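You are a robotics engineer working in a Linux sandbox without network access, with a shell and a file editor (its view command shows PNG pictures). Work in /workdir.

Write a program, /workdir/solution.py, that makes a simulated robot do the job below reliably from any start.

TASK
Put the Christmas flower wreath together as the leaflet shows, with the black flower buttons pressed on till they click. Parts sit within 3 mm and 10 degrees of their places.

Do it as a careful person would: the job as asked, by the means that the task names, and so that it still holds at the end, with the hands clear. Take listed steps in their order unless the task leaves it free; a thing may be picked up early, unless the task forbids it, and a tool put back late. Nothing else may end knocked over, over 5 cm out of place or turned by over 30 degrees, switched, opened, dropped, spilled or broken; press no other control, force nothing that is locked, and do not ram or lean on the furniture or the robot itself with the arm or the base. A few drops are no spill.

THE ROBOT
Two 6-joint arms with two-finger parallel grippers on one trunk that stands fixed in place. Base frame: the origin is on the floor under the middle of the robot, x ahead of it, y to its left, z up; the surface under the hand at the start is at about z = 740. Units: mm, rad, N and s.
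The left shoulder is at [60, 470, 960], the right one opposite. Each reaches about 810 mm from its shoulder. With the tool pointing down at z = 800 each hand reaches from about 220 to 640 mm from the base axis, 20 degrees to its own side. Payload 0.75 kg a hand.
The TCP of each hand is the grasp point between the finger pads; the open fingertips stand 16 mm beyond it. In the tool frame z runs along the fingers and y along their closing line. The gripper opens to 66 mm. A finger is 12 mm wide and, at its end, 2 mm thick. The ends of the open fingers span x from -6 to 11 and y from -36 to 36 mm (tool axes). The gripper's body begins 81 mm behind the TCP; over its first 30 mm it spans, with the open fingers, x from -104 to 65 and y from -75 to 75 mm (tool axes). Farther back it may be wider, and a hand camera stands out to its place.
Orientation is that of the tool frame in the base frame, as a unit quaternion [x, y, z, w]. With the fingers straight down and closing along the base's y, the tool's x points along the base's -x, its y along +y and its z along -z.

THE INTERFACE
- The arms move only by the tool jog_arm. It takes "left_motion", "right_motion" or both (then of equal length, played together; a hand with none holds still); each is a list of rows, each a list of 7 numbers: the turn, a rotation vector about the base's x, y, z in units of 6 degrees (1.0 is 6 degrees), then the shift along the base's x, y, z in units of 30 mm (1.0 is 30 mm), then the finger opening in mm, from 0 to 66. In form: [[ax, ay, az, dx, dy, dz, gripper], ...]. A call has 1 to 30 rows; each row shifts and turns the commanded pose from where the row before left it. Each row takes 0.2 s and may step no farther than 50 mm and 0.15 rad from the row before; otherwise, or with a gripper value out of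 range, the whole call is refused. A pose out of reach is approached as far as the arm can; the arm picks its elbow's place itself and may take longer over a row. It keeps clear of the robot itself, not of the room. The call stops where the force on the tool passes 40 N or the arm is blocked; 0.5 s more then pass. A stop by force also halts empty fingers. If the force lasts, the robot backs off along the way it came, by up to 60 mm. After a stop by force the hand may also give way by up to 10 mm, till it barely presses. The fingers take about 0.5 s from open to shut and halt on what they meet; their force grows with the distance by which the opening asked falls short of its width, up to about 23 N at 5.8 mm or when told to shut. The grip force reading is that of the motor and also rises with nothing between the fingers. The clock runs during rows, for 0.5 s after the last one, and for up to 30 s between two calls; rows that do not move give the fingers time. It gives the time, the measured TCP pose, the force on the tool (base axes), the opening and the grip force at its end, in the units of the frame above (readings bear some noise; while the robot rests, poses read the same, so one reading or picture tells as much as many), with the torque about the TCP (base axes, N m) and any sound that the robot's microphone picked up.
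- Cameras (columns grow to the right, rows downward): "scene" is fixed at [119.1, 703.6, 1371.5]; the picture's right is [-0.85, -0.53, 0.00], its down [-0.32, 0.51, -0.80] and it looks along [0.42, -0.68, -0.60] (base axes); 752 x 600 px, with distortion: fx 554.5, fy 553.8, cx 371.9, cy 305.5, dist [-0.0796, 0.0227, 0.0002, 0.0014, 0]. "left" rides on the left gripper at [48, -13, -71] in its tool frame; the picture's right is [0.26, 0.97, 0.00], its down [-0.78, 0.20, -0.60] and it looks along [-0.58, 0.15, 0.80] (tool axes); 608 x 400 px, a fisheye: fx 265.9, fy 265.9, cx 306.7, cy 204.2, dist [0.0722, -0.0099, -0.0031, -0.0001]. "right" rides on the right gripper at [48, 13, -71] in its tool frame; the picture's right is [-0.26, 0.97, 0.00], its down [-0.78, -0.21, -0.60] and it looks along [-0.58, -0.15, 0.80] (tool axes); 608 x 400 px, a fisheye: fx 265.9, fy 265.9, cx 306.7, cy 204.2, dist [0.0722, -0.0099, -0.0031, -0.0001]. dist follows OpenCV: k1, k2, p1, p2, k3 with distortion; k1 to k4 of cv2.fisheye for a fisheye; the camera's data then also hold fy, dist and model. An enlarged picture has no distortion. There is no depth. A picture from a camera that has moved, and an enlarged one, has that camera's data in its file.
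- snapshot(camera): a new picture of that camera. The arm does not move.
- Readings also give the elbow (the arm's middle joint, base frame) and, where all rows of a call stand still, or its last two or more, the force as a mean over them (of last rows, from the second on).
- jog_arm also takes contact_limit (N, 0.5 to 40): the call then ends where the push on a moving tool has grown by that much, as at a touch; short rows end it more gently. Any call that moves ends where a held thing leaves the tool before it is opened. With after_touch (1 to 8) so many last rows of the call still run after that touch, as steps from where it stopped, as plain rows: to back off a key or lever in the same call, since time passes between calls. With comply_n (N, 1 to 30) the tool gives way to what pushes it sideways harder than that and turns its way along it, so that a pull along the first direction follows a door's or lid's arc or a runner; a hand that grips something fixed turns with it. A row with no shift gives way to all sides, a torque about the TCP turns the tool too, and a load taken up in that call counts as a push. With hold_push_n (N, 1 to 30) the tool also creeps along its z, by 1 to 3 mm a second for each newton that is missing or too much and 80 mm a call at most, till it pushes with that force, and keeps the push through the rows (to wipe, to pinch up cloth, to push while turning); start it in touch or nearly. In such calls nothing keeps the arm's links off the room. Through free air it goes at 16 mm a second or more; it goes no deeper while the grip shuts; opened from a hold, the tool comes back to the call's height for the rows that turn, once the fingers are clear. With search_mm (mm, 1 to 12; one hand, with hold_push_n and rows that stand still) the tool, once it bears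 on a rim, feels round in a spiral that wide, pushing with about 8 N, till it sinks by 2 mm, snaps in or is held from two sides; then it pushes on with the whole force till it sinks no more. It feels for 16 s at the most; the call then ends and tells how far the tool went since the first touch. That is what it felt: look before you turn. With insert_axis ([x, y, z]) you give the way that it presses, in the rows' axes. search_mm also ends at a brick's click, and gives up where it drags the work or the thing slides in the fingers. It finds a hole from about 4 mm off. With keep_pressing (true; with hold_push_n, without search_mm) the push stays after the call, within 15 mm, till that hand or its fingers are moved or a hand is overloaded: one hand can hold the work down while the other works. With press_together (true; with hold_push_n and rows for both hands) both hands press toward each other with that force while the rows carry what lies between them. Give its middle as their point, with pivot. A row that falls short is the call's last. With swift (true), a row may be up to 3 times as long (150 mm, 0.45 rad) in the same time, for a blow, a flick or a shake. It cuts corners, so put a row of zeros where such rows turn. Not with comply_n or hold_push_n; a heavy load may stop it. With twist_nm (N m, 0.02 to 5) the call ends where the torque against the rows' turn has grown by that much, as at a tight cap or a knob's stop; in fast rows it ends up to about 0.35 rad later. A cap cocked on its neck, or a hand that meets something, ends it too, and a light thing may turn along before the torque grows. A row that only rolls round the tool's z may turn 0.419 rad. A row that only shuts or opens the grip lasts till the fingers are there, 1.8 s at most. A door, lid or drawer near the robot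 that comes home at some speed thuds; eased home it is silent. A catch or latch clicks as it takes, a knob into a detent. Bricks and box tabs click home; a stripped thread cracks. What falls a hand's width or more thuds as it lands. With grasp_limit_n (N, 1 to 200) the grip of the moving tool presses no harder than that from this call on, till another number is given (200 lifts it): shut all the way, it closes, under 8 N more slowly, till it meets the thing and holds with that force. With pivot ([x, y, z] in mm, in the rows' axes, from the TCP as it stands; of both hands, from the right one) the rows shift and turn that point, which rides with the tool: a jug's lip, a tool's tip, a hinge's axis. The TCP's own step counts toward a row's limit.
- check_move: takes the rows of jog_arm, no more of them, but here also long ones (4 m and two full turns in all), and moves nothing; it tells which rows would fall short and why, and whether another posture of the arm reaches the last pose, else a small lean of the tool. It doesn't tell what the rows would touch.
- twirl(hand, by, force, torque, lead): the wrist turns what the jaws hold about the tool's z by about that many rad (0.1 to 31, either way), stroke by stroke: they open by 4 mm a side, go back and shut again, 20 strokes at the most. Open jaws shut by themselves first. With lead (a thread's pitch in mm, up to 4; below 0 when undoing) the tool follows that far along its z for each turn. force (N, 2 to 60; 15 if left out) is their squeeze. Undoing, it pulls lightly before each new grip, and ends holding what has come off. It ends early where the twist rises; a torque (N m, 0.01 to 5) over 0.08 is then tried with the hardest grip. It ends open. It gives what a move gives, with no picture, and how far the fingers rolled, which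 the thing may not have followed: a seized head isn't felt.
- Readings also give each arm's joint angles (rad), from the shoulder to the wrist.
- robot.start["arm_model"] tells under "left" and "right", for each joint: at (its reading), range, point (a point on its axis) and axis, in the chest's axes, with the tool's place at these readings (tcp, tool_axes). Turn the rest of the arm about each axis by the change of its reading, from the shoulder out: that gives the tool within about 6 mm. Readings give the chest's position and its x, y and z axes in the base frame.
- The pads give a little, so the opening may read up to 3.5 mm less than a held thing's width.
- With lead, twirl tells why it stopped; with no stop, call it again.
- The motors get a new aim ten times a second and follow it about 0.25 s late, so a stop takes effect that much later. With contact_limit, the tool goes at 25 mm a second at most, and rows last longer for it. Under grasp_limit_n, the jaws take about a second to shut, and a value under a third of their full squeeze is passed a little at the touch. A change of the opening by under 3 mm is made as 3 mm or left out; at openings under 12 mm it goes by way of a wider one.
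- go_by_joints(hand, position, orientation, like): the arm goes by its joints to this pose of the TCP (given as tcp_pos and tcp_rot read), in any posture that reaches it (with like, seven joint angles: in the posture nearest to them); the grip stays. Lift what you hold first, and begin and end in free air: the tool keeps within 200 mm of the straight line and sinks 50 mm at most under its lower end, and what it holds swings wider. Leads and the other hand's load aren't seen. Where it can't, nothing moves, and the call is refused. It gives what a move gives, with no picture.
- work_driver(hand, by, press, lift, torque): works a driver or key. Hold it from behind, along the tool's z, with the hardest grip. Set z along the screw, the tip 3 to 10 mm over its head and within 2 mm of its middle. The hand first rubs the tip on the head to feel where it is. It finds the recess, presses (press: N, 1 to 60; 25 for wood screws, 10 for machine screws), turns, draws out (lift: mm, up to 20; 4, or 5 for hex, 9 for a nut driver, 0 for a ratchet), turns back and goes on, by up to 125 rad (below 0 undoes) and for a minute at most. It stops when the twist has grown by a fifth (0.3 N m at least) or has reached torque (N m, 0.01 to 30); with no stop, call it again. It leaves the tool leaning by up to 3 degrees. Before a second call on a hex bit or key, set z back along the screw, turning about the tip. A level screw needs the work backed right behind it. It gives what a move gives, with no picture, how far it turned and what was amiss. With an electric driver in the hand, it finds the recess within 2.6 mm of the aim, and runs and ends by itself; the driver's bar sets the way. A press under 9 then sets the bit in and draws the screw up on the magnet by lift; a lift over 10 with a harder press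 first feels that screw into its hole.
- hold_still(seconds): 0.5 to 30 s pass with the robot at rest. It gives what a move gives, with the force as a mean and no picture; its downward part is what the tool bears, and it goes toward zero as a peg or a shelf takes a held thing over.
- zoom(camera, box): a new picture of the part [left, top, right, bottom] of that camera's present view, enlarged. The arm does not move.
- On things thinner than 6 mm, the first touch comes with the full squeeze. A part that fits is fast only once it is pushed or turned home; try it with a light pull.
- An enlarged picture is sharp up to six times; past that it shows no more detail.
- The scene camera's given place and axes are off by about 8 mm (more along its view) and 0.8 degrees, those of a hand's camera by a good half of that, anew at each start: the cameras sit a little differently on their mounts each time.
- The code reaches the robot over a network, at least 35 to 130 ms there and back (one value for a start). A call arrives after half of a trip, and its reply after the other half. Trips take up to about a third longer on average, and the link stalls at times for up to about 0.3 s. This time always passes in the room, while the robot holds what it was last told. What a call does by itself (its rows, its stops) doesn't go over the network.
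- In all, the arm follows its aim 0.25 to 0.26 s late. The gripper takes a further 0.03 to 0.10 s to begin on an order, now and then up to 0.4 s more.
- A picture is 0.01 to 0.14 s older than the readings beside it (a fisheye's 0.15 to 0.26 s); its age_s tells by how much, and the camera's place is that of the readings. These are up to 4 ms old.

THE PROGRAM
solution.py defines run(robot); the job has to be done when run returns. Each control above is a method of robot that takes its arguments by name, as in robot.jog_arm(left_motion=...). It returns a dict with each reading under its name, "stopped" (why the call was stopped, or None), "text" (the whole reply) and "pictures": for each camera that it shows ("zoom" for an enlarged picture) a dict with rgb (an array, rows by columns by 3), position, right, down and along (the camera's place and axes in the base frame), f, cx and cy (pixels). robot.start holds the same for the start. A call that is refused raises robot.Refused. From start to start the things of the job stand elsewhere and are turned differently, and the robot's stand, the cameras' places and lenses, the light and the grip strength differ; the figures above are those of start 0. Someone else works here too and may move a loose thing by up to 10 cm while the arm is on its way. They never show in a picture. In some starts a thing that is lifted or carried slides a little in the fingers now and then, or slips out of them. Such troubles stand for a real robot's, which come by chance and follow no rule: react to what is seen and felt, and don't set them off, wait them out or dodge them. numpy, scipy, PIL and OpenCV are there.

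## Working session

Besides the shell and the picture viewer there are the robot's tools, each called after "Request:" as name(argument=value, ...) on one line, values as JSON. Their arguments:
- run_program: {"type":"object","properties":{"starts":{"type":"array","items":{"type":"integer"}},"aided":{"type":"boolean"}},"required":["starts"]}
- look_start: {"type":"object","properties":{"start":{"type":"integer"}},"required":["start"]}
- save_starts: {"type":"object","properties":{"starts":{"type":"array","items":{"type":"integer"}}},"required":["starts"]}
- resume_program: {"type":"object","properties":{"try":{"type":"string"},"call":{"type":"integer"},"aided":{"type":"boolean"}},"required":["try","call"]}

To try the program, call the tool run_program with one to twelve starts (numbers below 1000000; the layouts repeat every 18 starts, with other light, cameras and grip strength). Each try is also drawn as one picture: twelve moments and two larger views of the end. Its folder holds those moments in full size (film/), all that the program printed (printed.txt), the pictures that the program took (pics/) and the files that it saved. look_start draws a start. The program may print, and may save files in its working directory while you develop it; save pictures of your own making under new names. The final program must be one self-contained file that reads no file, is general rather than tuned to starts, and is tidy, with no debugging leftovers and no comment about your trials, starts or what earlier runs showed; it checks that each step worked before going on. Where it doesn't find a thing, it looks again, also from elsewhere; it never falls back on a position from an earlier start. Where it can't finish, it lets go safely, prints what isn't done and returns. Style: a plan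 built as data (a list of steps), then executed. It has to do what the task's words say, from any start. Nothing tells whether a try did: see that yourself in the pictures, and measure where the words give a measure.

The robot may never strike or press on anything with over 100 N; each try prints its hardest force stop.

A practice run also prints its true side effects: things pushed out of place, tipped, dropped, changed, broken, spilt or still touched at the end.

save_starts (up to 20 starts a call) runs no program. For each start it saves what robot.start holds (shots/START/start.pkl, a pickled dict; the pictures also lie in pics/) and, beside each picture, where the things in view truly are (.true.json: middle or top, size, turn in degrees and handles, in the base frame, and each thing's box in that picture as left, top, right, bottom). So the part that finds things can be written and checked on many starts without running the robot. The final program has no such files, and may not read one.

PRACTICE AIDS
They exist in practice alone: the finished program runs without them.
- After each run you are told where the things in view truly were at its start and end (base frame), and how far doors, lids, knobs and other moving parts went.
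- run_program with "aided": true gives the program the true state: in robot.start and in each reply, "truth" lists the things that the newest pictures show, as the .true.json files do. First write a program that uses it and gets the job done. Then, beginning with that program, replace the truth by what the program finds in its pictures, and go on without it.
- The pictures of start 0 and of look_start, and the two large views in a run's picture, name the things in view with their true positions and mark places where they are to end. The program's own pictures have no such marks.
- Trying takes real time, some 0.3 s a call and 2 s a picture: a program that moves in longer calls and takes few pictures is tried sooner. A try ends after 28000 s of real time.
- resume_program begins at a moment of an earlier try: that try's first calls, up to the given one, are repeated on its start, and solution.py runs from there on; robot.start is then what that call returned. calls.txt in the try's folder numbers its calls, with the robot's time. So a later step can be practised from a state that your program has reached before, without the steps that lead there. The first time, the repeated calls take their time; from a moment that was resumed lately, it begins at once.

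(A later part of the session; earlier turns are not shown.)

```bash
cd /workdir; cat src/70_job*
```

```text
# ---------------------------------------------------------------- the job

@dataclass(frozen=True, eq=False)
class Step:
    kind: Kind
    seat: np.ndarray        # the part's pose on the ring
    entry: float            # height of the peg or cup that it goes over
    colour: str = None


def on_pegs(kind, height, turn=0.0, colours=(None,) * 4):
    return [Step(kind, pose(yaw=k * pi / 2) @ pose(RING_MIDDLE, 0, height, turn), PEG_HEIGHT, colour)
            for k, colour in enumerate(colours)]


def on_cups(kind, height):
    return [Step(kind, pose(yaw=(k + 0.5) * pi / 2) @ pose(RING_MIDDLE, 0, height), CUP_HEIGHT) for k in range(4)]


# The leaflet's stages in their order; pegs count anticlockwise from the bow.
PLAN = [
    on_pegs(LEAF, 0, radians(50)),
    on_pegs(FLOWER, 8, colours=("pink", "orange", "teal", "yellow")),
    on_pegs(BUTTON, 16),
    on_cups(COLLAR, 0),
    on_cups(CANDLE, 0),
]
SIDE = {LEAF: "left", FLOWER: "left", BUTTON: "left", COLLAR: "right", CANDLE: "right"}
LOOKOUTS = {
    "left": [(430, 380), (570, 300), (540, 120), (340, 200), (520, 560), (330, 540), (680, 200), (680, 450), (400, 0)],
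    "right": [(400, -270), (520, -230), (470, -480), (340, -120), (560, -50), (320, -420), (660, -300), (400, 0)],
}
RING_LOOKOUTS = [(460, 20), (350, 100), (540, 100), (520, -100), (350, -80)]
PITCH_RANGE = radians([-42, 33])    # of a hand close above the table
PATIENCE = 10                       # rounds of work that may pass without a part going on


class Bench:
    """Both arms, the wreath and the loose parts as last seen."""

    def __init__(self, robot):
        self.robot = robot
        self.arms = {side: Arm(robot, side) for side in ("left", "right")}
        self.arm = None
        self.wreath, self.parts = Wreath(), []
        self.held = None        # the part in the hand, with its pose in the hand's frame
        self.leaflets = {}      # as each arm sees it
        self.rubble = []        # low things around the part that is being picked
        self.setbacks = []      # hand poses at which a pick went wrong
        self.stray = None       # where a part has last been dropped or set down
        self.redone = []        # steps whose parts were found out of place afterwards

    # Getting about

    def obstacles(self, but=None):
        posts = [post for part in self.parts if part is not but for post in part.kind.posts(part.T)]
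        if self.arm in self.leaflets:
            posts += self.leaflets[self.arm].posts()
        return posts + ([] if self.wreath.T is None else self.wreath.posts(self.wreath.T))

    def travel(self, goal):
        """Goes to a pose by way of the lowest height that clears everything."""
        arm, start = self.arm, self.arm.pose
        points = hand_points(arm.opening)
        if self.held:
            points = np.vstack([points] + [apply(self.held.T, body[::5]) for body in self.held.kind.bodies()])
        posts = [post for post in self.obstacles() if post[3] > TABLE + 60]
        hang = -min(apply(T, points)[:, 2].min() - T[2, 3] for T in (start, goal))
        for height in TABLE + hang + np.array([55, 80, 100, 125, 160]):
            a, b = (raised(T, max(height - T[2, 3], 0)) for T in (start, goal))
            if min(clearance(apply(T, points), posts) for T in arm.sweep(a, b, 20)) > 18:
                break
        if not arm.move(a, b, goal):
            raise Trouble("the arm was stopped on its way")
        arm.renew_aim()

    def park(self):
        self.travel(pose(300, self.arm.shoulder[1], 985))

    def use(self, arm):
        if arm is not self.arm:
            self.park()
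            self.arm = arm
            self.find_ring()

    def view_of(self, place, distance=340):
        """A picture of a place, from farther off where the hand needs the room."""
        for extra in range(0, 101, 20):
            goal = self.arm.vantage(np.r_[place[:2], TABLE], distance + extra)
            if clearance(apply(goal, hand_points(OPEN)), self.obstacles()) > 25:
                break
        self.travel(goal)
        return self.past_held(self.arm.look())

    def past_held(self, view):
        return view.without(self.held.kind.bodies(), self.arm.pose @ self.held.T) if self.held else view

    def prepare(self):
        for arm in self.arms.values():
            self.arm = arm
            for y in (arm.shoulder[1], 0.6 * arm.shoulder[1], 0.3 * arm.shoulder[1]):
                self.travel(pose(330, y, 985))
                if arm.calibrate() > 0.7:
                    break
            else:
                raise Trouble(f"the {arm.side} camera does not show the fingers")
            self.park()
        self.find_ring()
        for side in ("right", "left"):
            self.use(self.arms[side])
            self.leaflets[self.arm] = Leaflet([self.view_of(self.wreath.T[:2, 3] + (90, y)) for y in (-60, 60)])
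            self.restock()

    # The ring

    def note_ring(self, found, view):
        self.wreath.T = self.arm.learn_level(found, RING_TOP, view)

    def find_ring(self):
        """Finds the ring from high up; the first time, also its bow."""
        known = self.wreath.T is not None
        places = [self.wreath.T[:2, 3], *RING_LOOKOUTS] if known else RING_LOOKOUTS
        for place in places:
            view = self.view_of(place)
            found = self.wreath.search(view, place, 200)
            if not found:
                continue
            turn = bow_turn(view, found.T)
            if known or turn is not None:
                found.T = found.T @ (np.eye(4) if turn is None else turn)
                self.note_ring(found, view)
                return view
        raise Trouble("the ring is not to be seen")

    def see_ring(self, view, doubt):
        """Follows the ring in a close view; tells how far it lay from where it was expected."""
        before = self.wreath.T
        found = self.wreath.track(view, doubt)
        if not found:
            return np.inf
        self.note_ring(found, view)
        return apart(before, self.wreath.T)

    def sight_ring(self, places):
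        """Looks at places around the ring. Yields each view that shows it, with the hand's and the ring's pose."""
        for place in places:
            view = self.view_of(place, 360)
            found = self.wreath.search(view, self.wreath.T[:2, 3], 120)
            if found:
                self.note_ring(found, view)
                yield view, self.arm.pose, self.wreath.T

    def survey_floor(self):
        """Maps the bare table around the ring from several sides."""
        arm, wreath = self.arm, self.wreath
        centre = wreath.T[:2, 3]
        sides = (130, 2 * pi / 3), (200, 0.3), (130, -2 * pi / 3), (60, pi)
        sights = list(self.sight_ring(centre - r * unit(arm.bearing(centre) + angle) for r, angle in sides))
        if len(sights) < 2:
            raise Trouble("the table around the ring is not to be seen")
        before = arm.pose
        arm.learn_twist([(hand[:2, 3], ring[:2, 3]) for _, hand, ring in sights])
        wreath.T = arm.pose @ inv(before) @ wreath.T
        level = pose(*wreath.T[:2, 3], RING_TOP, heading(wreath.T))
        floor = Floor(level[:2, 3])
        floor.trust(flat(level), RING_OUTER + 22)
        floor.trust(flat(level @ pose(130)), 50)
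        for extra in range(3, -1, -1):
            for view, _, ring in sights:
                view.T = level @ inv(ring) @ view.T
                floor.add(view.without(wreath.bodies(), level))
            spot = floor.blind_spot(230)
            if spot is None or not extra:
                break
            note('blind',spot)  #DEV
            sights = self.sight_ring([spot])
        floor.close()
        dev_floor(floor,level)  #DEV
        return floor

    def slide_ring(self, grip, slide):
        """Takes the band between the fingers and slides the ring over the table."""
        arm, wreath = self.arm, self.wreath
        arm.opening = OPEN
        self.travel(raised(wreath.T @ grip, 55))
        if self.see_ring(arm.look(), 8) > 20 or not arm.reaches(wreath.T @ grip):
            raise Trouble("the ring has been moved")
        arm.land(wreath.T @ grip, 2)
        arm.grip(SHUT)
        note('band gap',arm.gap)  #DEV
        if abs(arm.gap - (RING_OUTER - RING_INNER - 1.5)) > 3.5:
            raise Trouble("the fingers missed the ring")
        start, (x, y, turn) = upright(wreath.T), slide
        pieces = int(max(np.hypot(x, y) / 70, abs(turn) / radians(25))) + 1
        lag = np.zeros(6)
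        for piece in range(pieces + 1):
            hold = inv(upright(wreath.T)) @ arm.pose
            marks = [start @ pose(k * x, k * y, 0.5, k * turn)
                     for k in np.minimum((piece + np.array([0.33, 0.67, 1])) / pieces, 1)]
            path = [moved(mark @ hold, lag) for mark in marks]
            if not all(map(arm.reaches, path)) or abs(wrap(heading(hold) - heading(grip))) > radians(18):
                break
            arm.move(*path, pace=12)
            wreath.T = arm.pose @ inv(hold)
            note('slid',ps(wreath.T),ps(marks[-1])[[0,1,5]],arm.gap)  #DEV
            found = wreath.track(arm.look(), 8)
            if not found:
                break
            wreath.T = found.T
            lag[:2] = np.clip(lag[:2] + 0.7 * offset(marks[-1], wreath.T)[:2], -6, 6)
            if piece == pieces - 1 and apart(marks[-1], wreath.T) < 3:
                break
        self.let_go(OPEN, 55)
        if self.see_ring(arm.look(), 8) == np.inf:
            self.find_ring()

    def distance_to(self, step):
        return norm((self.wreath.T @ step.seat)[:2, 3] - self.arm.shoulder[:2])

    def slants_for(self, step):
        """The slants of the hand with which the arm reaches a seat."""
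        return [slant for slant in step.kind.slants if self.distance_to(step) < seat_reach(slant) + 12]

    def bring_ring(self, steps):
        """Slides and turns the ring until the arm reaches as many of the seats as it can."""
        arm, floor = self.arm, self.survey_floor()
        arms = sorted(self.arms.values(), key=lambda other: other is not arm)
        for _ in range(6):
            plan = plan_slide(floor, self.wreath, arms, [s.seat for s in steps], seat_reach(steps[0].kind.slants[0]))
            if plan is None:
                break
            mover, grip, slide = plan
            self.use(mover)
            self.slide_ring(grip, slide)
            self.use(arm)

    def next_seat(self, steps):
        """The step to do next, with its seat brought within reach.

        A candle keeps the hand from the band beside it, so all cups are brought near beforehand
        where that can be done, and the farthest is filled first.
        """
        kind = steps[0].kind

        def handy():
            return [step for step in steps if kind.slants[0] in self.slants_for(step)]

        if len(handy()) < (len(steps) if kind is CANDLE else 1):
            self.bring_ring(steps)
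        steps = [step for step in steps if self.slants_for(step)]
        if not steps:
            raise Trouble("the ring cannot be brought within reach")
        return (max if kind is CANDLE else min)(steps, key=self.distance_to)

    # Loose parts

    def sight_parts(self, view, kind, place, half, z, askew):
        """The loose parts of a kind around a place; askew: also such as have fallen."""
        count = 30 if kind is BUTTON else 8
        parts = find_parts(view, kind, place, half, z, count, 0.15 if askew and kind.symmetry else 0.02)
        if askew and kind is CANDLE:
            for T in [part.T for part in parts] + [self.wreath.T @ s.seat for s in self.wreath.done if s.kind is kind]:
                view = view.without(kind.bodies(), T)
            parts += fallen_candles(view.without([BOW], self.wreath.T), place, half)
        return [part for part in parts if not self.is_on_wreath(part, view)]

    def take_stock(self, place, kinds, distance=340, askew=False):
        arm, leaflet = self.arm, self.leaflets[self.arm]
        view = self.view_of(place, distance).without(leaflet.bodies(), leaflet.T)
        for kind in kinds:
            for part in self.sight_parts(view, kind, place, 260, kind.rests[0], askew):
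                if norm(part.T[:2, 3] - arm.shoulder[:2]) < FARTHEST:
                    part.side = arm.side
                    self.parts = [p for p in self.parts if p.kind is not kind or apart(p.T, part.T) > 22] + [part]

    def restock(self):
        """Looks anew at the parts on this arm's side."""
        side = self.arm.side
        kinds = {step.kind for stage in PLAN for step in stage if step not in self.wreath.done}
        self.parts = [part for part in self.parts if part.side != side]
        for place in LOOKOUTS[side][:2]:
            self.take_stock(place, [kind for kind in SIDE if kind in kinds and SIDE[kind] == side])

    def is_on_wreath(self, part, view):
        """Whether what was seen is a mounted part, or a cup that looks like a button."""
        kind, eye = part.kind, view.T[:3, 3]
        steps = self.wreath.done + on_cups(CANDLE, 0) if kind is BUTTON else [
            step for step in self.wreath.done if step.kind is kind]
        sight = (kind.middle(part.T) - eye) / norm(kind.middle(part.T) - eye)
        return any(norm(np.cross(kind.middle(self.wreath.T @ step.seat) - eye, sight)) < 20 for step in steps)

    def loose(self, steps):
        return [p for p in self.parts if any(p.kind is s.kind and p.colour == s.colour for s in steps)]

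    def source(self, steps):
        """The loose part to take next for one of the steps; the arms look about where none is known."""
        kind = steps[0].kind
        for side in sorted(LOOKOUTS, key=lambda side: side != SIDE[kind]):
            for place in LOOKOUTS[side]:
                if not self.loose(steps):
                    self.use(self.arms[side])
                    self.take_stock(place, [kind], askew=True)
        if not self.loose(steps):
            raise Trouble(f"no loose {kind.name} is to be seen")

        def rank(part):
            near = self.arms[part.side].shoulder[:2] if self.stray is None else self.stray
            return sum(apart(part.T, T) < 35 for T in self.setbacks), norm(part.T[:2, 3] - near)
        return min(self.loose(steps), key=rank)

    def strain(self, T, points, posts, taking):
        """How awkward a hand pose is: infinite where it is out of reach or collides."""
        arm, now = self.arm, self.arm.pose
        if not arm.reaches(T, FULL_REACH - 4):
            return np.inf
        room = clearance(apply(T, points), posts[norm(posts[:, :2] - T[:2, 3], axis=1) < 220])
        turning = abs(arm.roll(T)) + 6 * norm(lean(T)) + 2 * norm(offset(T, now)[3:]) * (apart(T, now) < 60)
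        stretching = max(0, arm.stretch(T) - 545) / 12 + 8 * max(0, 0.6 - arm.bend(T))
        tried = taking * sum(apart(T, other) < 35 and norm(offset(T, other)[3:]) < 0.3 for other in self.setbacks)
        return np.inf if room < -1 else 2 * max(0, 6 - room) + turning + stretching + 4 * tried
< truncated lines 322-382 >
...se @ held.T, slid, view, 2, whole)
        note('held',ps(inv(arm.pose)@found.T),found.quality,'gap',arm.gap)  #DEV
        if found.quality < kind.least or arm.gap < 5:
            raise Trouble(f"the {kind.name} is not in the hand")
        held.T = inv(arm.pose) @ found.T

    def pick(self, part, slants):
        """Picks a part up. Gives None if it is held ready to mount, else the pitch to set it down with."""
        arm, kind = self.arm, part.kind
        arm.opening, self.rubble = OPEN, []
        hand, pitch = self.choose_grip(part, slants)

        def hover():
            rise = kind.middle(part.T)[2] + kind.height / 2 + kind.hover - hand[2, 3]
            back = hand @ pose(z=rise / hand[2, 2])
            return back if arm.reaches(back) else raised(hand, rise)

        for _ in range(3):
            self.travel(hover())
            self.see_part(part)
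            hand, pitch = self.choose_grip(part, slants)
            if apart(hover(), arm.pose) < 14 and norm(offset(hand, arm.pose)[3:]) < 0.4:
                break
        grip, arm.opening = inv(part.T) @ hand, opening_for(kind)
        for _ in range(3):
            arm.land(part.T @ grip, 1.2)
            beside = [pose(*2.5 * u) @ part.T for u in unit(np.arange(6) * pi / 3)]
            found = refit_or(kind, part.T, beside, self.close_view(kind, part.T), 3, whole=part.T[2, 2] < 0.7)
            error = offset(found.T @ grip, arm.pose)
            note('at grip',error[:3],np.degrees(error[3:]),found.quality)  #DEV
            if found.quality < kind.least * 0.9:
                raise Trouble(f"the {kind.name} is not between the fingers")
            part.T = kind.settled(found.T)
            if norm(error[:2]) < 2 and abs(error[2]) < 1.5:
                break
        arm.grip(SHUT)
        note('gap',arm.gap)  #DEV
        if not -4.5 < arm.gap - kind.width < 2:
            raise Trouble(f"the fingers missed the {kind.name}")
        self.parts.remove(part)
        self.held = Part(kind, inv(arm.pose) @ part.T, part.colour)
        arm.move(raised(arm.pose, 20), raised(arm.pose, 35), pace=8)
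        return pitch

    def let_go(self, opening, rise):
        self.arm.grip(opening)
        self.held = None
        self.arm.move(raised(self.arm.pose, rise), pace=12)

    def free_spot(self):
        """A bare place on the table, on the outer side of this arm's board."""
        outward = np.sign(self.arm.shoulder[1])
        floor = Floor((440, outward * 580))
        for x in (440, 350):
            floor.add(self.view_of((x, outward * 580), 300))
        floor.close()
        spots = np.add.outer(np.arange(370, 521, 10), 1j * outward * np.arange(400, 761, 10)).ravel()
        worth = np.minimum(floor.room(spots), 80) - abs(spots - complex(420, outward * 520)) / 10
        dev_floor(floor,None)  #DEV
        note('spot',spots[worth.argmax()],floor.room(spots)[worth.argmax()])  #DEV
        return np.array([spots[worth.argmax()].real, spots[worth.argmax()].imag])

    def set_down(self, pitch=None):
        """Puts the held part on the table with the hand at that pitch, or else upright."""
        arm, held, kind = self.arm, self.held, self.held.kind
        spot = self.free_spot()
        if pitch is None:
            pitch = -np.arctan2(held.T[0, 2], held.T[2, 2])
            pitch = pitch if kind is CANDLE else np.clip(pitch, *PITCH_RANGE)
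        tilted = pose(pitch=pitch) @ held.T
        middle, bottom = kind.middle(tilted), apply(tilted, np.vstack(kind.bodies()))[:, 2].min()
        hands = [pose(*spot, TABLE, k * pi / 12) @ pose(-middle[0], -middle[1], -bottom, 0, pitch) for k in range(24)]
        self.rubble, self.setbacks = [], []
        strains = [self.best_pose([hand], OPEN)[1] for hand in hands]
        if min(strains) == np.inf:
            raise Trouble(f"there is no room to set the {kind.name} down")
        rests = [Part(kind, kind.settled(hand @ held.T, pi), held.colour, arm.side) for hand in hands]
        k = np.argmin([strain + self.best_grip(rest, kind.slants)[2] for strain, rest in zip(strains, rests)])
        hand = hands[k]
        note('set down',np.degrees(pitch),ps(hand),ps(rests[k].T))  #DEV
        self.travel(raised(hand, 40))
        arm.land(raised(hand, 8), 2)
        arm.sink(24, 6, 2)
        arm.push(-4)
        self.parts.append(rests[k])
        self.stray = spot
        self.let_go(opening_for(kind), kind.height + 25)

    # Mounting

    def hand_at(self, step):
        """The hand's poses that put the held part on a seat."""
        return [self.wreath.T @ step.seat @ turn @ inv(self.held.T) for turn in step.kind.turns()]

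    def observe(self, doubt, whole=True):
        """Measures the held part and the ring; tells whether the ring is where it was expected."""
        view = self.arm.look()
        self.see_held(view, whole)
        return self.see_ring(self.past_held(view), doubt) < 15

    def insert(self, step):
        """Lines the held part up over its seat and lowers it. Tells whether it has gone on."""
        arm, kind = self.arm, step.kind
        rise = step.entry - step.seat[2, 3]

        def goal():
            return min(self.hand_at(step), key=lambda T: norm(offset(T, arm.pose)[3:]))

        def misfit():
            error = offset(arm.pose @ self.held.T, goal() @ self.held.T)
            note('misfit',rot(-UP*heading(arm.pose))@error[:3],np.degrees(error[3:]))  #DEV
            return error

        for attempt in range(4):
            arm.land(raised(goal(), rise + 4), 0.6, self.held.T[:3, 3])
            if not self.observe(1):
                return False
            error = misfit()
            if norm(error[:2]) < 0.8 + 0.2 * attempt and norm(error[3:]) < 0.04:
                break
        else:
            return False
        arm.sounds.clear()
        arm.sink(error[2] + (-2 if kind is BUTTON else 2), 9, 6)
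        self.observe(1, whole=False)
        error = misfit()
        if norm(error[:2]) < 3 and error[2] < {BUTTON: 5.5, CANDLE: 4.5}.get(kind, 3.3):
            return True
        arm.move(raised(goal(), rise + 8), pace=6)
        return False

    def place(self, step):
        arm, kind = self.arm, step.kind
        for attempt in range(6):
            hand, strain = self.best_pose(self.hand_at(step), kind.width + 8)
            if strain == np.inf:
                raise Trouble("the seat is out of reach")
            self.travel(raised(hand, step.entry - step.seat[2, 3] + 32 + 25 * (attempt % 3)))
            if not self.observe(6):
                self.find_ring()
            elif self.insert(step):
                break
        else:
            raise Trouble(f"the {kind.name} does not go on")
        if kind is BUTTON:
            self.press()
        self.let_go(kind.width + 10, max(35, kind.height - kind.grips[0][2, 3] + 12))
        if kind is BUTTON:
            self.click_home(step)
        self.check(step)

    def has_clicked(self):
        return self.arm.sounds[-1:] not in ([], ["pop"])

    def press(self):
        """Presses down harder and harder until it clicks, then takes the push back."""
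        arm, depth = self.arm, 0
        while depth < 60 and not self.has_clicked():
            force = arm.push(2.5)
            depth += 2.5
            note('push',depth,force,ps(arm.pose))  #DEV
            if force > 36 or arm.reply["stopped"]:
                break
        if not arm.reply["stopped"]:
            arm.push(-depth)

    def click_home(self, step):
        """Presses with shut fingertips on a button that sits on its peg and has not clicked."""
        arm = self.arm
        for _ in range(3):
            if self.has_clicked():
                return
            arm.grip(SHUT)
            self.see_ring(arm.look(), 1.5)
            top = apply(self.wreath.T @ step.seat, UP * (BUTTON.height + 6))
            arm.land(pose(*top, heading(arm.pose)), 0.8)
            self.press()
            self.let_go(opening_for(BUTTON), 30)

    def is_seated(self, step, view):
        kind, seat = step.kind, self.wreath.T @ step.seat
        found = refit(kind, seat, view, 3)
        error = offset(found.T, seat)
        note('CHECK',step.kind.name,ps(inv(seat)@found.T),found.quality,round(found.support))  #DEV
        seen = found.quality > kind.least and found.support > 30
        return seen and norm(error[:3]) < 2.8 and norm(error[3:]) < radians(8)

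    def inspect(self, step):
        """Looks closely at a seat, if need be from several sides, for its part sitting there."""
        for shift in (0, 40, -40):
            seat = (self.wreath.T @ step.seat)[:2, 3]
            view = self.view_of(seat + shift * unit(self.arm.bearing(seat) + 2), 205)
            if self.see_ring(view, 6) == np.inf:
                self.find_ring()
            elif self.is_seated(step, view):
                return True
        return False

    def take_back(self, step):
        self.wreath.done.remove(step)
        self.stray = (self.wreath.T @ step.seat)[:2, 3]
        raise Trouble(f"the {step.kind.name} does not sit in its place")

    def check(self, step):
        """Counts a step as done if its part has clicked home, or is seen to sit in its place."""
        self.wreath.done.append(step)
        if step.kind is BUTTON:
            seated = self.has_clicked()
        else:
            view = self.arm.look()
            seated = self.see_ring(view, 1.5) < np.inf and self.is_seated(step, view) or self.inspect(step)
        if not seated:
            self.take_back(step)
        self.stray, self.setbacks = None, []

    def review(self):
        """Makes sure that the parts which lie open on the wreath still sit in their places."""
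        tops = {tuple(step.seat[:2, 3].round()): step for step in self.wreath.done}
        steps = [step for step in tops.values() if step.kind is not BUTTON and self.redone.count(step) < 2]
        if not steps:
            return
        view = self.view_of(self.wreath.T[:2, 3], 250)
        if self.see_ring(view, 8) == np.inf:
            view = self.find_ring()
        note('REVIEW')  #DEV
        for step in [step for step in steps if not self.is_seated(step, view)]:
            if not self.inspect(step):
                self.redone.append(step)
                self.take_back(step)

    # The course of the work

    def advance(self, todo):
        """Mounts one of the parts that are still to go on, or lays it better for that."""
        self.use(self.arms[self.source(todo).side])
        step = self.next_seat([step for step in todo if any(p.side == self.arm.side for p in self.loose([step]))])
        note('STEP',step.kind.name,step.colour,ps(step.seat),self.distance_to(step))  #DEV
        part = self.source([step])
        try:
            pitch = self.pick(part, self.slants_for(step))
        except Trouble:
            self.setbacks.append(frame(self.arm.pose[:3, :3], part.T[:3, 3]))
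            raise
        if pitch is None:
            self.place(step)
        else:
            self.set_down(pitch)

    def empty_hand(self):
        arm = self.arm
        if self.held and arm.gap > 5:
            arm.move(raised(arm.pose, 40), pace=8)
            try:
                self.set_down()
            except Trouble as trouble:
                note('TROUBLE in set_down',trouble)  #DEV
                if arm.gap > 5:
                    arm.sink(arm.pose[2, 3] - TABLE, 5, 5)
        if self.held:
            self.stray = arm.pose[:2, 3]
        self.let_go(min(max(arm.opening, arm.gap + 14), OPEN), 40 * (arm.pose[2, 3] < TABLE + 120))

    def recover(self, kind):
        """After a setback: frees the hand and looks at everything anew."""
        self.empty_hand()
        self.find_ring()
        self.restock()
        if self.stray is not None:
            self.take_stock(self.stray, [kind], 260, askew=True)
        self.review()

    def withdraw(self):
        """Leaves both hands empty and clear of the work."""
        try:
            self.empty_hand()
            self.park()
        except (Trouble, self.robot.Refused) as trouble:
            print(f"The {self.arm.side} arm is not parked, because {trouble}.")

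    def due(self, plan):
        """The steps still to do in the first stage that is not complete."""
        missing = ([step for step in stage if step not in self.wreath.done] for stage in plan)
        return next(filter(None, missing), [])

    def work_through(self, plan):
        most, idle, trouble = 0, 0, None
        while todo := self.due(plan):
            if idle == PATIENCE:
                raise trouble or Trouble(f"the {todo[0].kind.name} will not stand up")
            try:
                if trouble:
                    self.recover(todo[0].kind)
                trouble = None
                self.advance(todo)
                if all(step in self.wreath.done for step in todo):
                    self.review()
            except Trouble as setback:
                note('TROUBLE',setback)  #DEV
                trouble = setback
            idle = 0 if len(self.wreath.done) > most else idle + 1
            most = max(most, len(self.wreath.done))


def grip_choices(part, slants):
    """Sets of hand poses on a part, the best first, each with the pitch to set the part down with.

    A pitch of None means that the part can be mounted from that grip. A part that is far off is
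    first brought near. One that lies, or stands on its head, is tipped up a quarter turn at a time.
    """
    kind, T = part.kind, part.T

    def standing(*degrees):
        return [T @ turn @ grip @ pose(pitch=-radians(slant))
                for turn in kind.turns() for grip in kind.grips for slant in degrees]

    def tipped(yaws, pitch):
        waist = apply(T, UP * max(6, kind.grips[0][2, 3]))
        return [pose(*waist, yaw, radians(pitch)) @ pose(z=6 - kind.radius) for yaw in yaws]

    if T[2, 2] > 0.7:
        yield standing(*slants), None
        for slant in (15, 30, 42):
            yield standing(slant), -radians(slant)
        return
    head = np.arctan2(T[1, 2], T[0, 2])
    fore, back = ([head], [head + pi]) if T[2, 2] > -0.7 else [np.arange(24) * pi / 12] * 2
    for taken, left in kind.tips:
        yield tipped(fore if taken > left else back, taken), radians(left)
    for pitch in (0, -15, 15, -30, 30, -42):
        yield tipped([*fore, *back], pitch), radians(pitch)


def seat_reach(slant):
    return 548 + WRIST[2] * np.sin(radians(slant))


def opening_for(kind):
    return min(kind.width + (12 if kind is BUTTON else 16), OPEN)


def run(robot):
    bench = Bench(robot)
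    try:
        bench.prepare()
        bench.work_through(PLAN)
    except (Trouble, robot.Refused) as trouble:
        print(f"Stopped, because {trouble}.")
    bench.withdraw()
    missing = [step for stage in PLAN for step in stage if step not in bench.wreath.done]
    for step in missing:
        print(f"Not mounted: {step.colour or 'a'} {step.kind.name}")
    if not missing:
        print("The wreath is complete.")
```

```bash
cd /workdir; sed -n 318,386p src/70_job.py; cat runs/032_start115/notes.txt | cut -c1-200 | tail -150
```

```text
        turning = abs(arm.roll(T)) + 6 * norm(lean(T)) + 2 * norm(offset(T, now)[3:]) * (apart(T, now) < 60)
        stretching = max(0, arm.stretch(T) - 545) / 12 + 8 * max(0, 0.6 - arm.bend(T))
        tried = taking * sum(apart(T, other) < 35 and norm(offset(T, other)[3:]) < 0.3 for other in self.setbacks)
        return np.inf if room < -1 else 2 * max(0, 6 - room) + turning + stretching + 4 * tried

    def best_pose(self, poses, opening, but=None):
        """Of several hand poses the least awkward one, with its strain; but: the part to be taken."""
        points, posts = hand_points(opening), np.array(self.obstacles(but) + (self.rubble if but else []))
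        strains = [self.strain(T, points, posts, bool(but)) for T in poses]
        return poses[np.argmin(strains)], min(strains)

    def best_grip(self, part, slants):
        """A hand pose on a part, the pitch to set it down with if it has to be laid anew, and the strain."""
        for rank, (grips, pitch) in enumerate(grip_choices(part, slants)):
            hand, strain = self.best_pose(grips, opening_for(part.kind), part)
            if strain < np.inf:
                return hand, pitch, strain + 5 * rank
        return None, None, 1000

    def choose_grip(self, part, slants):
        hand, pitch, strain = self.best_grip(part, slants)
        note('pose cost',strain,pitch)  #DEV
        if hand is None:
            raise Trouble(f"the {part.kind.name} is out of reach")
        return hand, pitch

    def close_view(self, kind, T):
        return self.arm.look(kind.middle(T), 20) if kind is BUTTON else self.arm.look()

    def see_part(self, part):
        """Finds a part anew near its last place, and what lies around it."""
        arm, kind, view = self.arm, part.kind, self.arm.look()
        place = kind.middle(part.T)
        for askew, z in product((False, True), (place[2] - kind.height / 2, *kind.rests)):
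            near = [p.T for p in self.sight_parts(view, kind, place, 25, z, askew) if p.colour == part.colour]
            if near:
                break
        else:
            raise Trouble(f"the {kind.name} is not where it was")
        T = min(near, key=lambda T: norm(kind.middle(T)[:2] - place[:2]))
        if kind is BUTTON:
            found = button_pose(self.close_view(kind, T), kind.middle(T))
        else:
            leaning = [kind.tilted(T, np.r_[0.22 * u, 0]) for u in unit(np.arange(6) * pi / 3)]
            found = refit_or(kind, T, leaning, view, 6, whole=T[2, 2] < 0.7)
        note('see',ps(found.T),found.quality,found.doubt)  #DEV
        if found.quality < kind.least:
            raise Trouble(f"what looked like a {kind.name} is none")
        on_stand = kind is not BUTTON and abs(found.T[2, 3] - kind.rests[0]) < 6 and norm(lean(found.T)) < 0.06
        if on_stand and kind.symmetry:
            found.T = arm.learn_level(found, STAND, view)
        part.T = kind.settled(found.T)
        if not on_stand:
            points = grid(kind.middle(part.T), kind.width / 2 + 28, kind.middle(part.T)[2] - 4, 0.8)
            edges = clutter(view.without([body * (1.1, 1.1, 1) for body in kind.bodies()], part.T), points)[1]
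            self.rubble = [(x, y, 0, z + 5) for x, y, z in points[edges][::5]]

    def see_held(self, view, whole=True):
        """Measures how the held part sits in the hand, where it may have slid or turned."""
        arm, held, kind = self.arm, self.held, self.held.kind
        if kind is BUTTON:
            view = self.close_view(BUTTON, arm.pose @ held.T)
        slid = [arm.pose @ pose(x, 0, z, pitch=pitch) @ held.T
                for x, z in ((0, 0), (0, -6), (5, -3), (-5, -3)) for pitch in (0, -0.25, 0.25)]
        found = refit_or(kind, arm.pose @ held.T, slid, view, 2, whole)
        note('held',ps(inv(arm.pose)@found.T),found.quality,'gap',arm.gap)  #DEV
        if found.quality < kind.least or arm.gap < 5:
            raise Trouble(f"the {kind.name} is not in the hand")
        held.T = inv(arm.pose) @ found.T
[957 1515] sink 6.00 0.59
[958 1516] sink 7.80 2.09
[959 1517] sink 9.60 3.79
[960 1519] sink 11.40 4.77
[968 1533] ring [437.53  71.06 754.13  -0.12  -0.02  31.35] q 0.81 445 marks 163 250 [0.12 0.12 0.29 0.39 0.37 0.18]
[971 1537] found leaf pair None [385.93 144.84 758.61  -0.48  -0.04 171.86] 0.56
[971 1537] found flower teal [501.05 343.74 750.82  -0.01   0.27  66.52] 0.71
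[971 1537] colour 243.0 167.5 171.0 -0.048611112
[971 1537] found flower pink [580.39 407.   749.9   -0.2    0.11  16.51] 0.62
[971 1537] colour 247.0 227.0 124.0 0.83739835
[971 1537] found flower yellow [574.7  277.18 756.79  -0.12  -0.22  19.37] 0.55
[971 1537] colour 232.5 124.5 63.0 0.36283186
[971 1537] found flower orange [503.98 474.27 752.68  -0.09  -0.11  41.7 ] 0.60
[971 1537] found button None [656.26 456.59 742.73   0.02  -0.07  -0.39] 1.00
[971 1537] found button None [504.23 410.19 742.05   0.07  -0.12   0.41] 1.00
[971 1537] found button None [331.28 324.93 737.56  -0.12   0.25   0.23] 1.00
[974 1541] found leaf pair None [519.03 116.07 755.42   0.23   0.08  80.88] 0.62
[974 1541] found flower teal [500.43 347.87 754.8    0.02   0.03  65.78] 0.79
[974 1541] colour 231.0 171.0 176.5 -0.10091743
[974 1541] found flower pink [580.62 410.77 751.02  -0.05   0.08  16.05] 0.70
[974 1541] colour 233.0 198.0 96.5 0.74358976
[974 1541] found flower yellow [575.56 280.14 753.41  -0.17   0.2   18.86] 0.66
[974 1541] colour 229.0 134.0 73.0 0.39102563
[974 1541] found flower orange [505.16 477.98 752.7   -0.12   0.34  40.8 ] 0.66
[974 1541] found button None [660.14 459.07 741.82   0.04  -0.09  -0.34] 1.00
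[974 1541] found button None [503.54 415.51 744.13   0.05  -0.04   0.69] 1.00
[977 1548] found leaf pair None [376.17 705.63 744.18  -1.2   -0.59  32.6 ] 0.57
[980 1556] ring [437.15  71.86 753.92  -0.02  -0.02  31.44] q 0.76 359 marks 150 231 [0.12 0.1  0.17 0.25 0.26 0.12]
[980 1556] REVIEW
[980 1556] CHECK leaf pair [-0.08  0.27  0.4  -0.15  0.06 -0.17] 0.57 121
[980 1556] CHECK leaf pair [-0.48 -0.27 -0.09  0.04 -0.12 -0.08] 0.68 92
[980 1556] CHECK leaf pair [-0.54 -0.05  0.19 -0.19  0.22 -0.72] 0.70 112
[980 1556] STEP leaf pair None [ -97.5    0.     0.     0.     0.  -130. ] 536.55
[980 1556] pose cost 0.21 None
[983 1563] found leaf pair None [372.34 710.34 744.42   0.39   0.21  32.97] 0.48
[983 1563] slid? 0.48 0.52
[983 1563] see [372.36 710.44 744.18   1.14   0.4   32.89] 0.48 [0.23 0.28 0.78 0.02 0.02 0.01]
[983 1563] pose cost 9.41 None
[984 1566] land [ 1.   -0.32  0.61 -0.18 -3.73  4.32] [ 0.62  0.05  1.41  1.59 -0.61 -2.02]
[985 1566] slid? 0.43 0.44
[985 1566] at grip [-1.49 -0.1  -0.5 ] [ 0.17  0.23 -0.2 ] 0.43
[986 1567] gap 19.60
[991 1577] slid? 0.40 0.45
[991 1577] held [-1.65 -0.01 -1.77  0.67  0.72 -0.15] 0.40 gap 19.60
[991 1577] ring [438.05  74.88 753.93  -0.04   0.04  31.64] q 0.79 186 marks 64 98 [0.11 0.23 0.29 0.34 0.29 0.31]
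[992 1580] land [-1.06  0.57 -1.84 -2.22  7.23  0.39] [ 1.02 -0.08  1.66  1.52 -2.1  -0.29]
[993 1583] land [-1.28  0.27 -2.34  4.12  3.79  0.39] [ 0.6   0.15  0.92  0.63  0.79 -0.13]
[994 1585] land [-0.57  0.48 -0.06  0.32  1.43  0.46] [ 0.09  0.26 -0.02  2.28  2.31  0.03]
[995 1588] land [-0.1   0.1   0.2  -1.13 -4.73  0.56] [-0.14  0.45 -0.04  2.4   2.88  0.21]
[996 1588] slid? 0.42 0.45
[996 1588] held [-1.63  0.   -1.77  1.31  0.31 -0.28] 0.42 gap 19.60
[996 1588] ring [438.    75.39 754.01  -0.02   0.04  31.81] q 0.77 136 marks 29 54 [0.12 0.24 0.21 0.35 0.25 0.36]
[996 1588] misfit [ 0.16 -0.04 28.54] [-0.77 -0.68 -0.25]
[997 1590] sink 9.00 -0.10
[998 1591] sink 14.39 -0.21
[999 1592] sink 19.77 -0.73
[1000 1594] sink 25.16 0.55
[1001 1595] sink 30.54 5.73
[1002 1595] slid? 0.39 0.41
[1002 1595] held [-1.62  0.2  -1.85  1.87  1.46 -0.09] 0.39 gap 19.60
[1002 1595] ring [438.51  75.53 754.12   0.05  -0.04  31.88] q 0.76 94 marks 8 20 [0.12 0.24 0.21 0.46 0.2  0.39]
[1002 1595] misfit [0.13 0.41 3.56] [ 0.05 -1.42 -0.06]
[1006 1600] slid? 0.40 0.42
[1006 1600] held [-1.65  0.21 -1.83  2.15  1.42 -0.12] 0.40 gap 19.60
[1006 1600] ring [437.7   74.01 753.79  -0.07   0.03  31.58] q 0.81 221 marks 79 112 [0.12 0.12 0.24 0.27 0.26 0.15]
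[1007 1602] land [-0.36  0.18 -1.28  1.34 -1.09  2.08] [-0.18  0.49  0.04  1.95  0.99  0.43]
[1008 1605] land [ 0.14  0.11  0.64  3.12  1.   -0.82] [-0.33  0.56 -0.47  2.49  0.55  1.26]
[1009 1605] slid? 0.40 0.40
[1009 1605] held [-1.65  0.2  -1.75  1.9   1.5  -0.07] 0.40 gap 19.60
[1009 1605] ring [438.3   75.02 753.84  -0.05  -0.04  31.68] q 0.78 133 marks 29 51 [0.12 0.23 0.22 0.36 0.24 0.35]
[1009 1605] misfit [ 0.97 -0.39 29.21] [ 0.24  0.19 -0.1 ]
[1010 1608] land [-0.39 -0.05 -1.82 -3.96  1.15  1.09] [-0.27  0.61 -0.21  3.74  0.95  0.94]
[1011 1610] land [-0.08 -0.26  0.68 -4.16  3.06 -1.77] [-0.43  0.59 -0.94  2.15  1.41  1.38]
[1012 1610] slid? 0.40 0.41
[1012 1610] held [-1.67  0.19 -1.72  1.8   1.52 -0.09] 0.40 gap 19.60
[1012 1610] ring [437.94  75.17 753.76  -0.03   0.09  31.7 ] q 0.76 127 marks 25 47 [0.13 0.24 0.22 0.37 0.26 0.36]
[1012 1610] misfit [ 0.16  0.11 29.03] [ 0.02  0.27 -0.14]
[1013 1612] sink 9.00 0.40
[1014 1614] sink 14.51 -0.09
[1015 1615] sink 20.01 0.51
[1016 1616] sink 25.52 0.82
[1017 1618] sink 31.03 6.02
[1018 1618] slid? 0.38 0.39
[1018 1618] held [-1.66  0.18 -1.68  1.81  1.71  0.06] 0.38 gap 19.60
[1018 1618] ring [438.58  75.34 753.73  -0.02   0.08  31.76] q 0.75 91 marks 8 20 [0.11 0.24 0.22 0.46 0.19 0.38]
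[1018 1618] misfit [0.24 0.37 3.95] [0.12 0.36 0.1 ]
[1022 1622] slid? 0.39 0.40
[1022 1622] held [-1.68  0.24 -1.66  2.45  1.66  0.08] 0.39 gap 19.60
[1022 1622] ring [437.49  74.86 754.05   0.06   0.05  30.92] q 0.82 249 marks 99 138 [0.13 0.13 0.29 0.31 0.31 0.17]
[1023 1626] land [ 0.71  0.11  0.8   0.98 -4.34  1.5 ] [-0.46  0.49 -0.67  0.49  2.64  0.67]
[1024 1628] land [-0.53  0.24 -0.67  0.25  3.59 -0.31] [-0.18  0.53 -0.35  0.88  0.9   1.27]
[1025 1628] slid? 0.40 0.40
[1025 1628] held [-1.73  0.2  -1.52  2.19  1.83  0.12] 0.40 gap 19.60
[1025 1628] ring [437.69  76.01 753.76   0.03   0.07  31.05] q 0.74 121 marks 20 44 [0.13 0.23 0.22 0.37 0.25 0.36]
[1025 1628] misfit [ 0.41 -0.35 28.09] [ 0.42  0.31 -0.12]
[1026 1630] sink 9.00 0.90
[1027 1631] sink 14.27 1.07
[1028 1633] sink 19.54 0.44
[1029 1634] sink 24.81 1.11
[1030 1635] sink 30.09 5.77
[1031 1635] slid? 0.42 0.41
[1031 1635] held [-1.78  0.16 -1.05  3.25  2.    0.24] 0.42 gap 19.70
[1031 1635] ring [438.25  76.17 754.1   -0.14  -0.04  31.05] q 0.76 90 marks 8 20 [0.11 0.22 0.23 0.48 0.2  0.37]
[1031 1635] misfit [0.51 0.04 3.77] [ 0.32 -0.83  0.02]
[1035 1640] slid? 0.42 0.42
[1035 1640] held [-0.62  0.25 -1.84  3.    2.37  3.21] 0.42 gap 19.50
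[1035 1640] ring [437.44  75.5  753.93  -0.09   0.08  31.01] q 0.75 177 marks 62 96 [0.13 0.23 0.27 0.36 0.3  0.32]
[1036 1642] land [-0.01 -0.13 -0.41  0.53 -2.72  1.72] [-0.39  0.63 -0.62  0.98  2.33  1.14]
[1037 1642] slid? 0.45 0.43
[1037 1642] held [-0.66  0.23 -1.67  2.16  2.49  3.37] 0.45 gap 19.50
[1037 1642] ring [437.75  75.91 754.04  -0.06   0.01  31.11] q 0.77 129 marks 24 45 [0.12 0.22 0.22 0.35 0.23 0.34]
[1037 1642] misfit [ 0.36 -0.44 28.17] [0.16 0.75 0.12]
[1038 1644] sink 9.00 1.09
[1039 1645] sink 14.29 -0.11
[1040 1647] sink 19.58 1.08
[1041 1648] sink 24.88 0.87
[1042 1650] sink 30.17 6.05
[1043 1650] slid? 0.40 0.40
[1043 1650] held [-0.65  0.21 -1.6   1.84  2.64  3.59] 0.40 gap 19.50
[1043 1650] ring [438.1   76.06 753.87  -0.03  -0.02  31.16] q 0.73 88 marks 8 20 [0.13 0.24 0.23 0.46 0.21 0.38]
[1043 1650] misfit [0.44 0.44 4.23] [0.06 0.89 0.37]
[1047 1654] slid? 0.40 0.41
[1047 1654] held [-0.64  0.22 -1.73  1.83  2.96  3.54] 0.40 gap 19.50
[1047 1654] ring [438.05  75.25 753.84   0.    -0.09  31.01] q 0.83 226 marks 89 122 [0.12 0.14 0.25 0.29 0.26 0.17]
[1048 1657] land [ 0.17 -0.5   1.53  3.8   2.27 -2.93] [-0.39  0.58 -0.78  1.19  1.25  1.83]
[1049 1660] land [ 0.08  0.27  0.31  0.02 -1.93 -2.77] [-0.33  0.38 -0.17  2.71  2.15  0.66]
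[1050 1660] slid? 0.44 0.42
[1050 1660] held [-0.68  0.2  -1.55  1.46  3.1   3.63] 0.44 gap 19.50
[1050 1660] ring [438.03  76.05 753.86   0.07   0.05  31.11] q 0.76 136 marks 27 50 [0.12 0.21 0.21 0.32 0.23 0.32]
[1050 1660] misfit [ 0.46  0.31 28.73] [ 0.07  0.13 -0.18]
[1051 1661] sink 9.00 -0.20
[1052 1663] sink 14.43 -0.16
[1053 1664] sink 19.86 -0.13
[1054 1665] sink 25.30 0.70
[1055 1667] sink 30.73 5.92
[1056 1667] slid? 0.39 0.39
[1056 1667] held [-0.72  0.17 -1.49  1.41  3.61  3.82] 0.39 gap 19.60
[1056 1667] ring [438.18  76.35 753.84   0.02  -0.    31.27] q 0.75 89 marks 8 20 [0.13 0.23 0.23 0.45 0.21 0.37]
[1056 1667] misfit [0.31 0.39 3.89] [0.43 0.01 0.01]
[1060 1671] slid? 0.37 0.37
[1060 1671] held [-0.72  0.24 -1.6   1.54  3.41  3.87] 0.37 gap 19.60
[1060 1671] TROUBLE the leaf pair is not in the hand
[1067 1683] spot (370+710j) 62.51
[1067 1683] set down -3.61 [370.58 710.25 741.93   1.81  -3.13  30.  ] [370.   710.   740.4    0.     0.    33.86]
[1070 1689] land [  2.06   0.38   3.07  -0.79 -10.15   5.25] [-0.29  0.49 -0.05  2.72  1.38 -0.45]
[1071 1692] land [ 0.24  0.3   0.32  0.79  2.35 -1.18] [ 0.53  0.64  1.18  2.4  -2.68  1.65]
[1072 1693] sink 6.00 1.78
[1073 1695] sink 7.80 3.37
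[1074 1696] sink 9.60 5.07
[1081 1708] cpu 85.82
```

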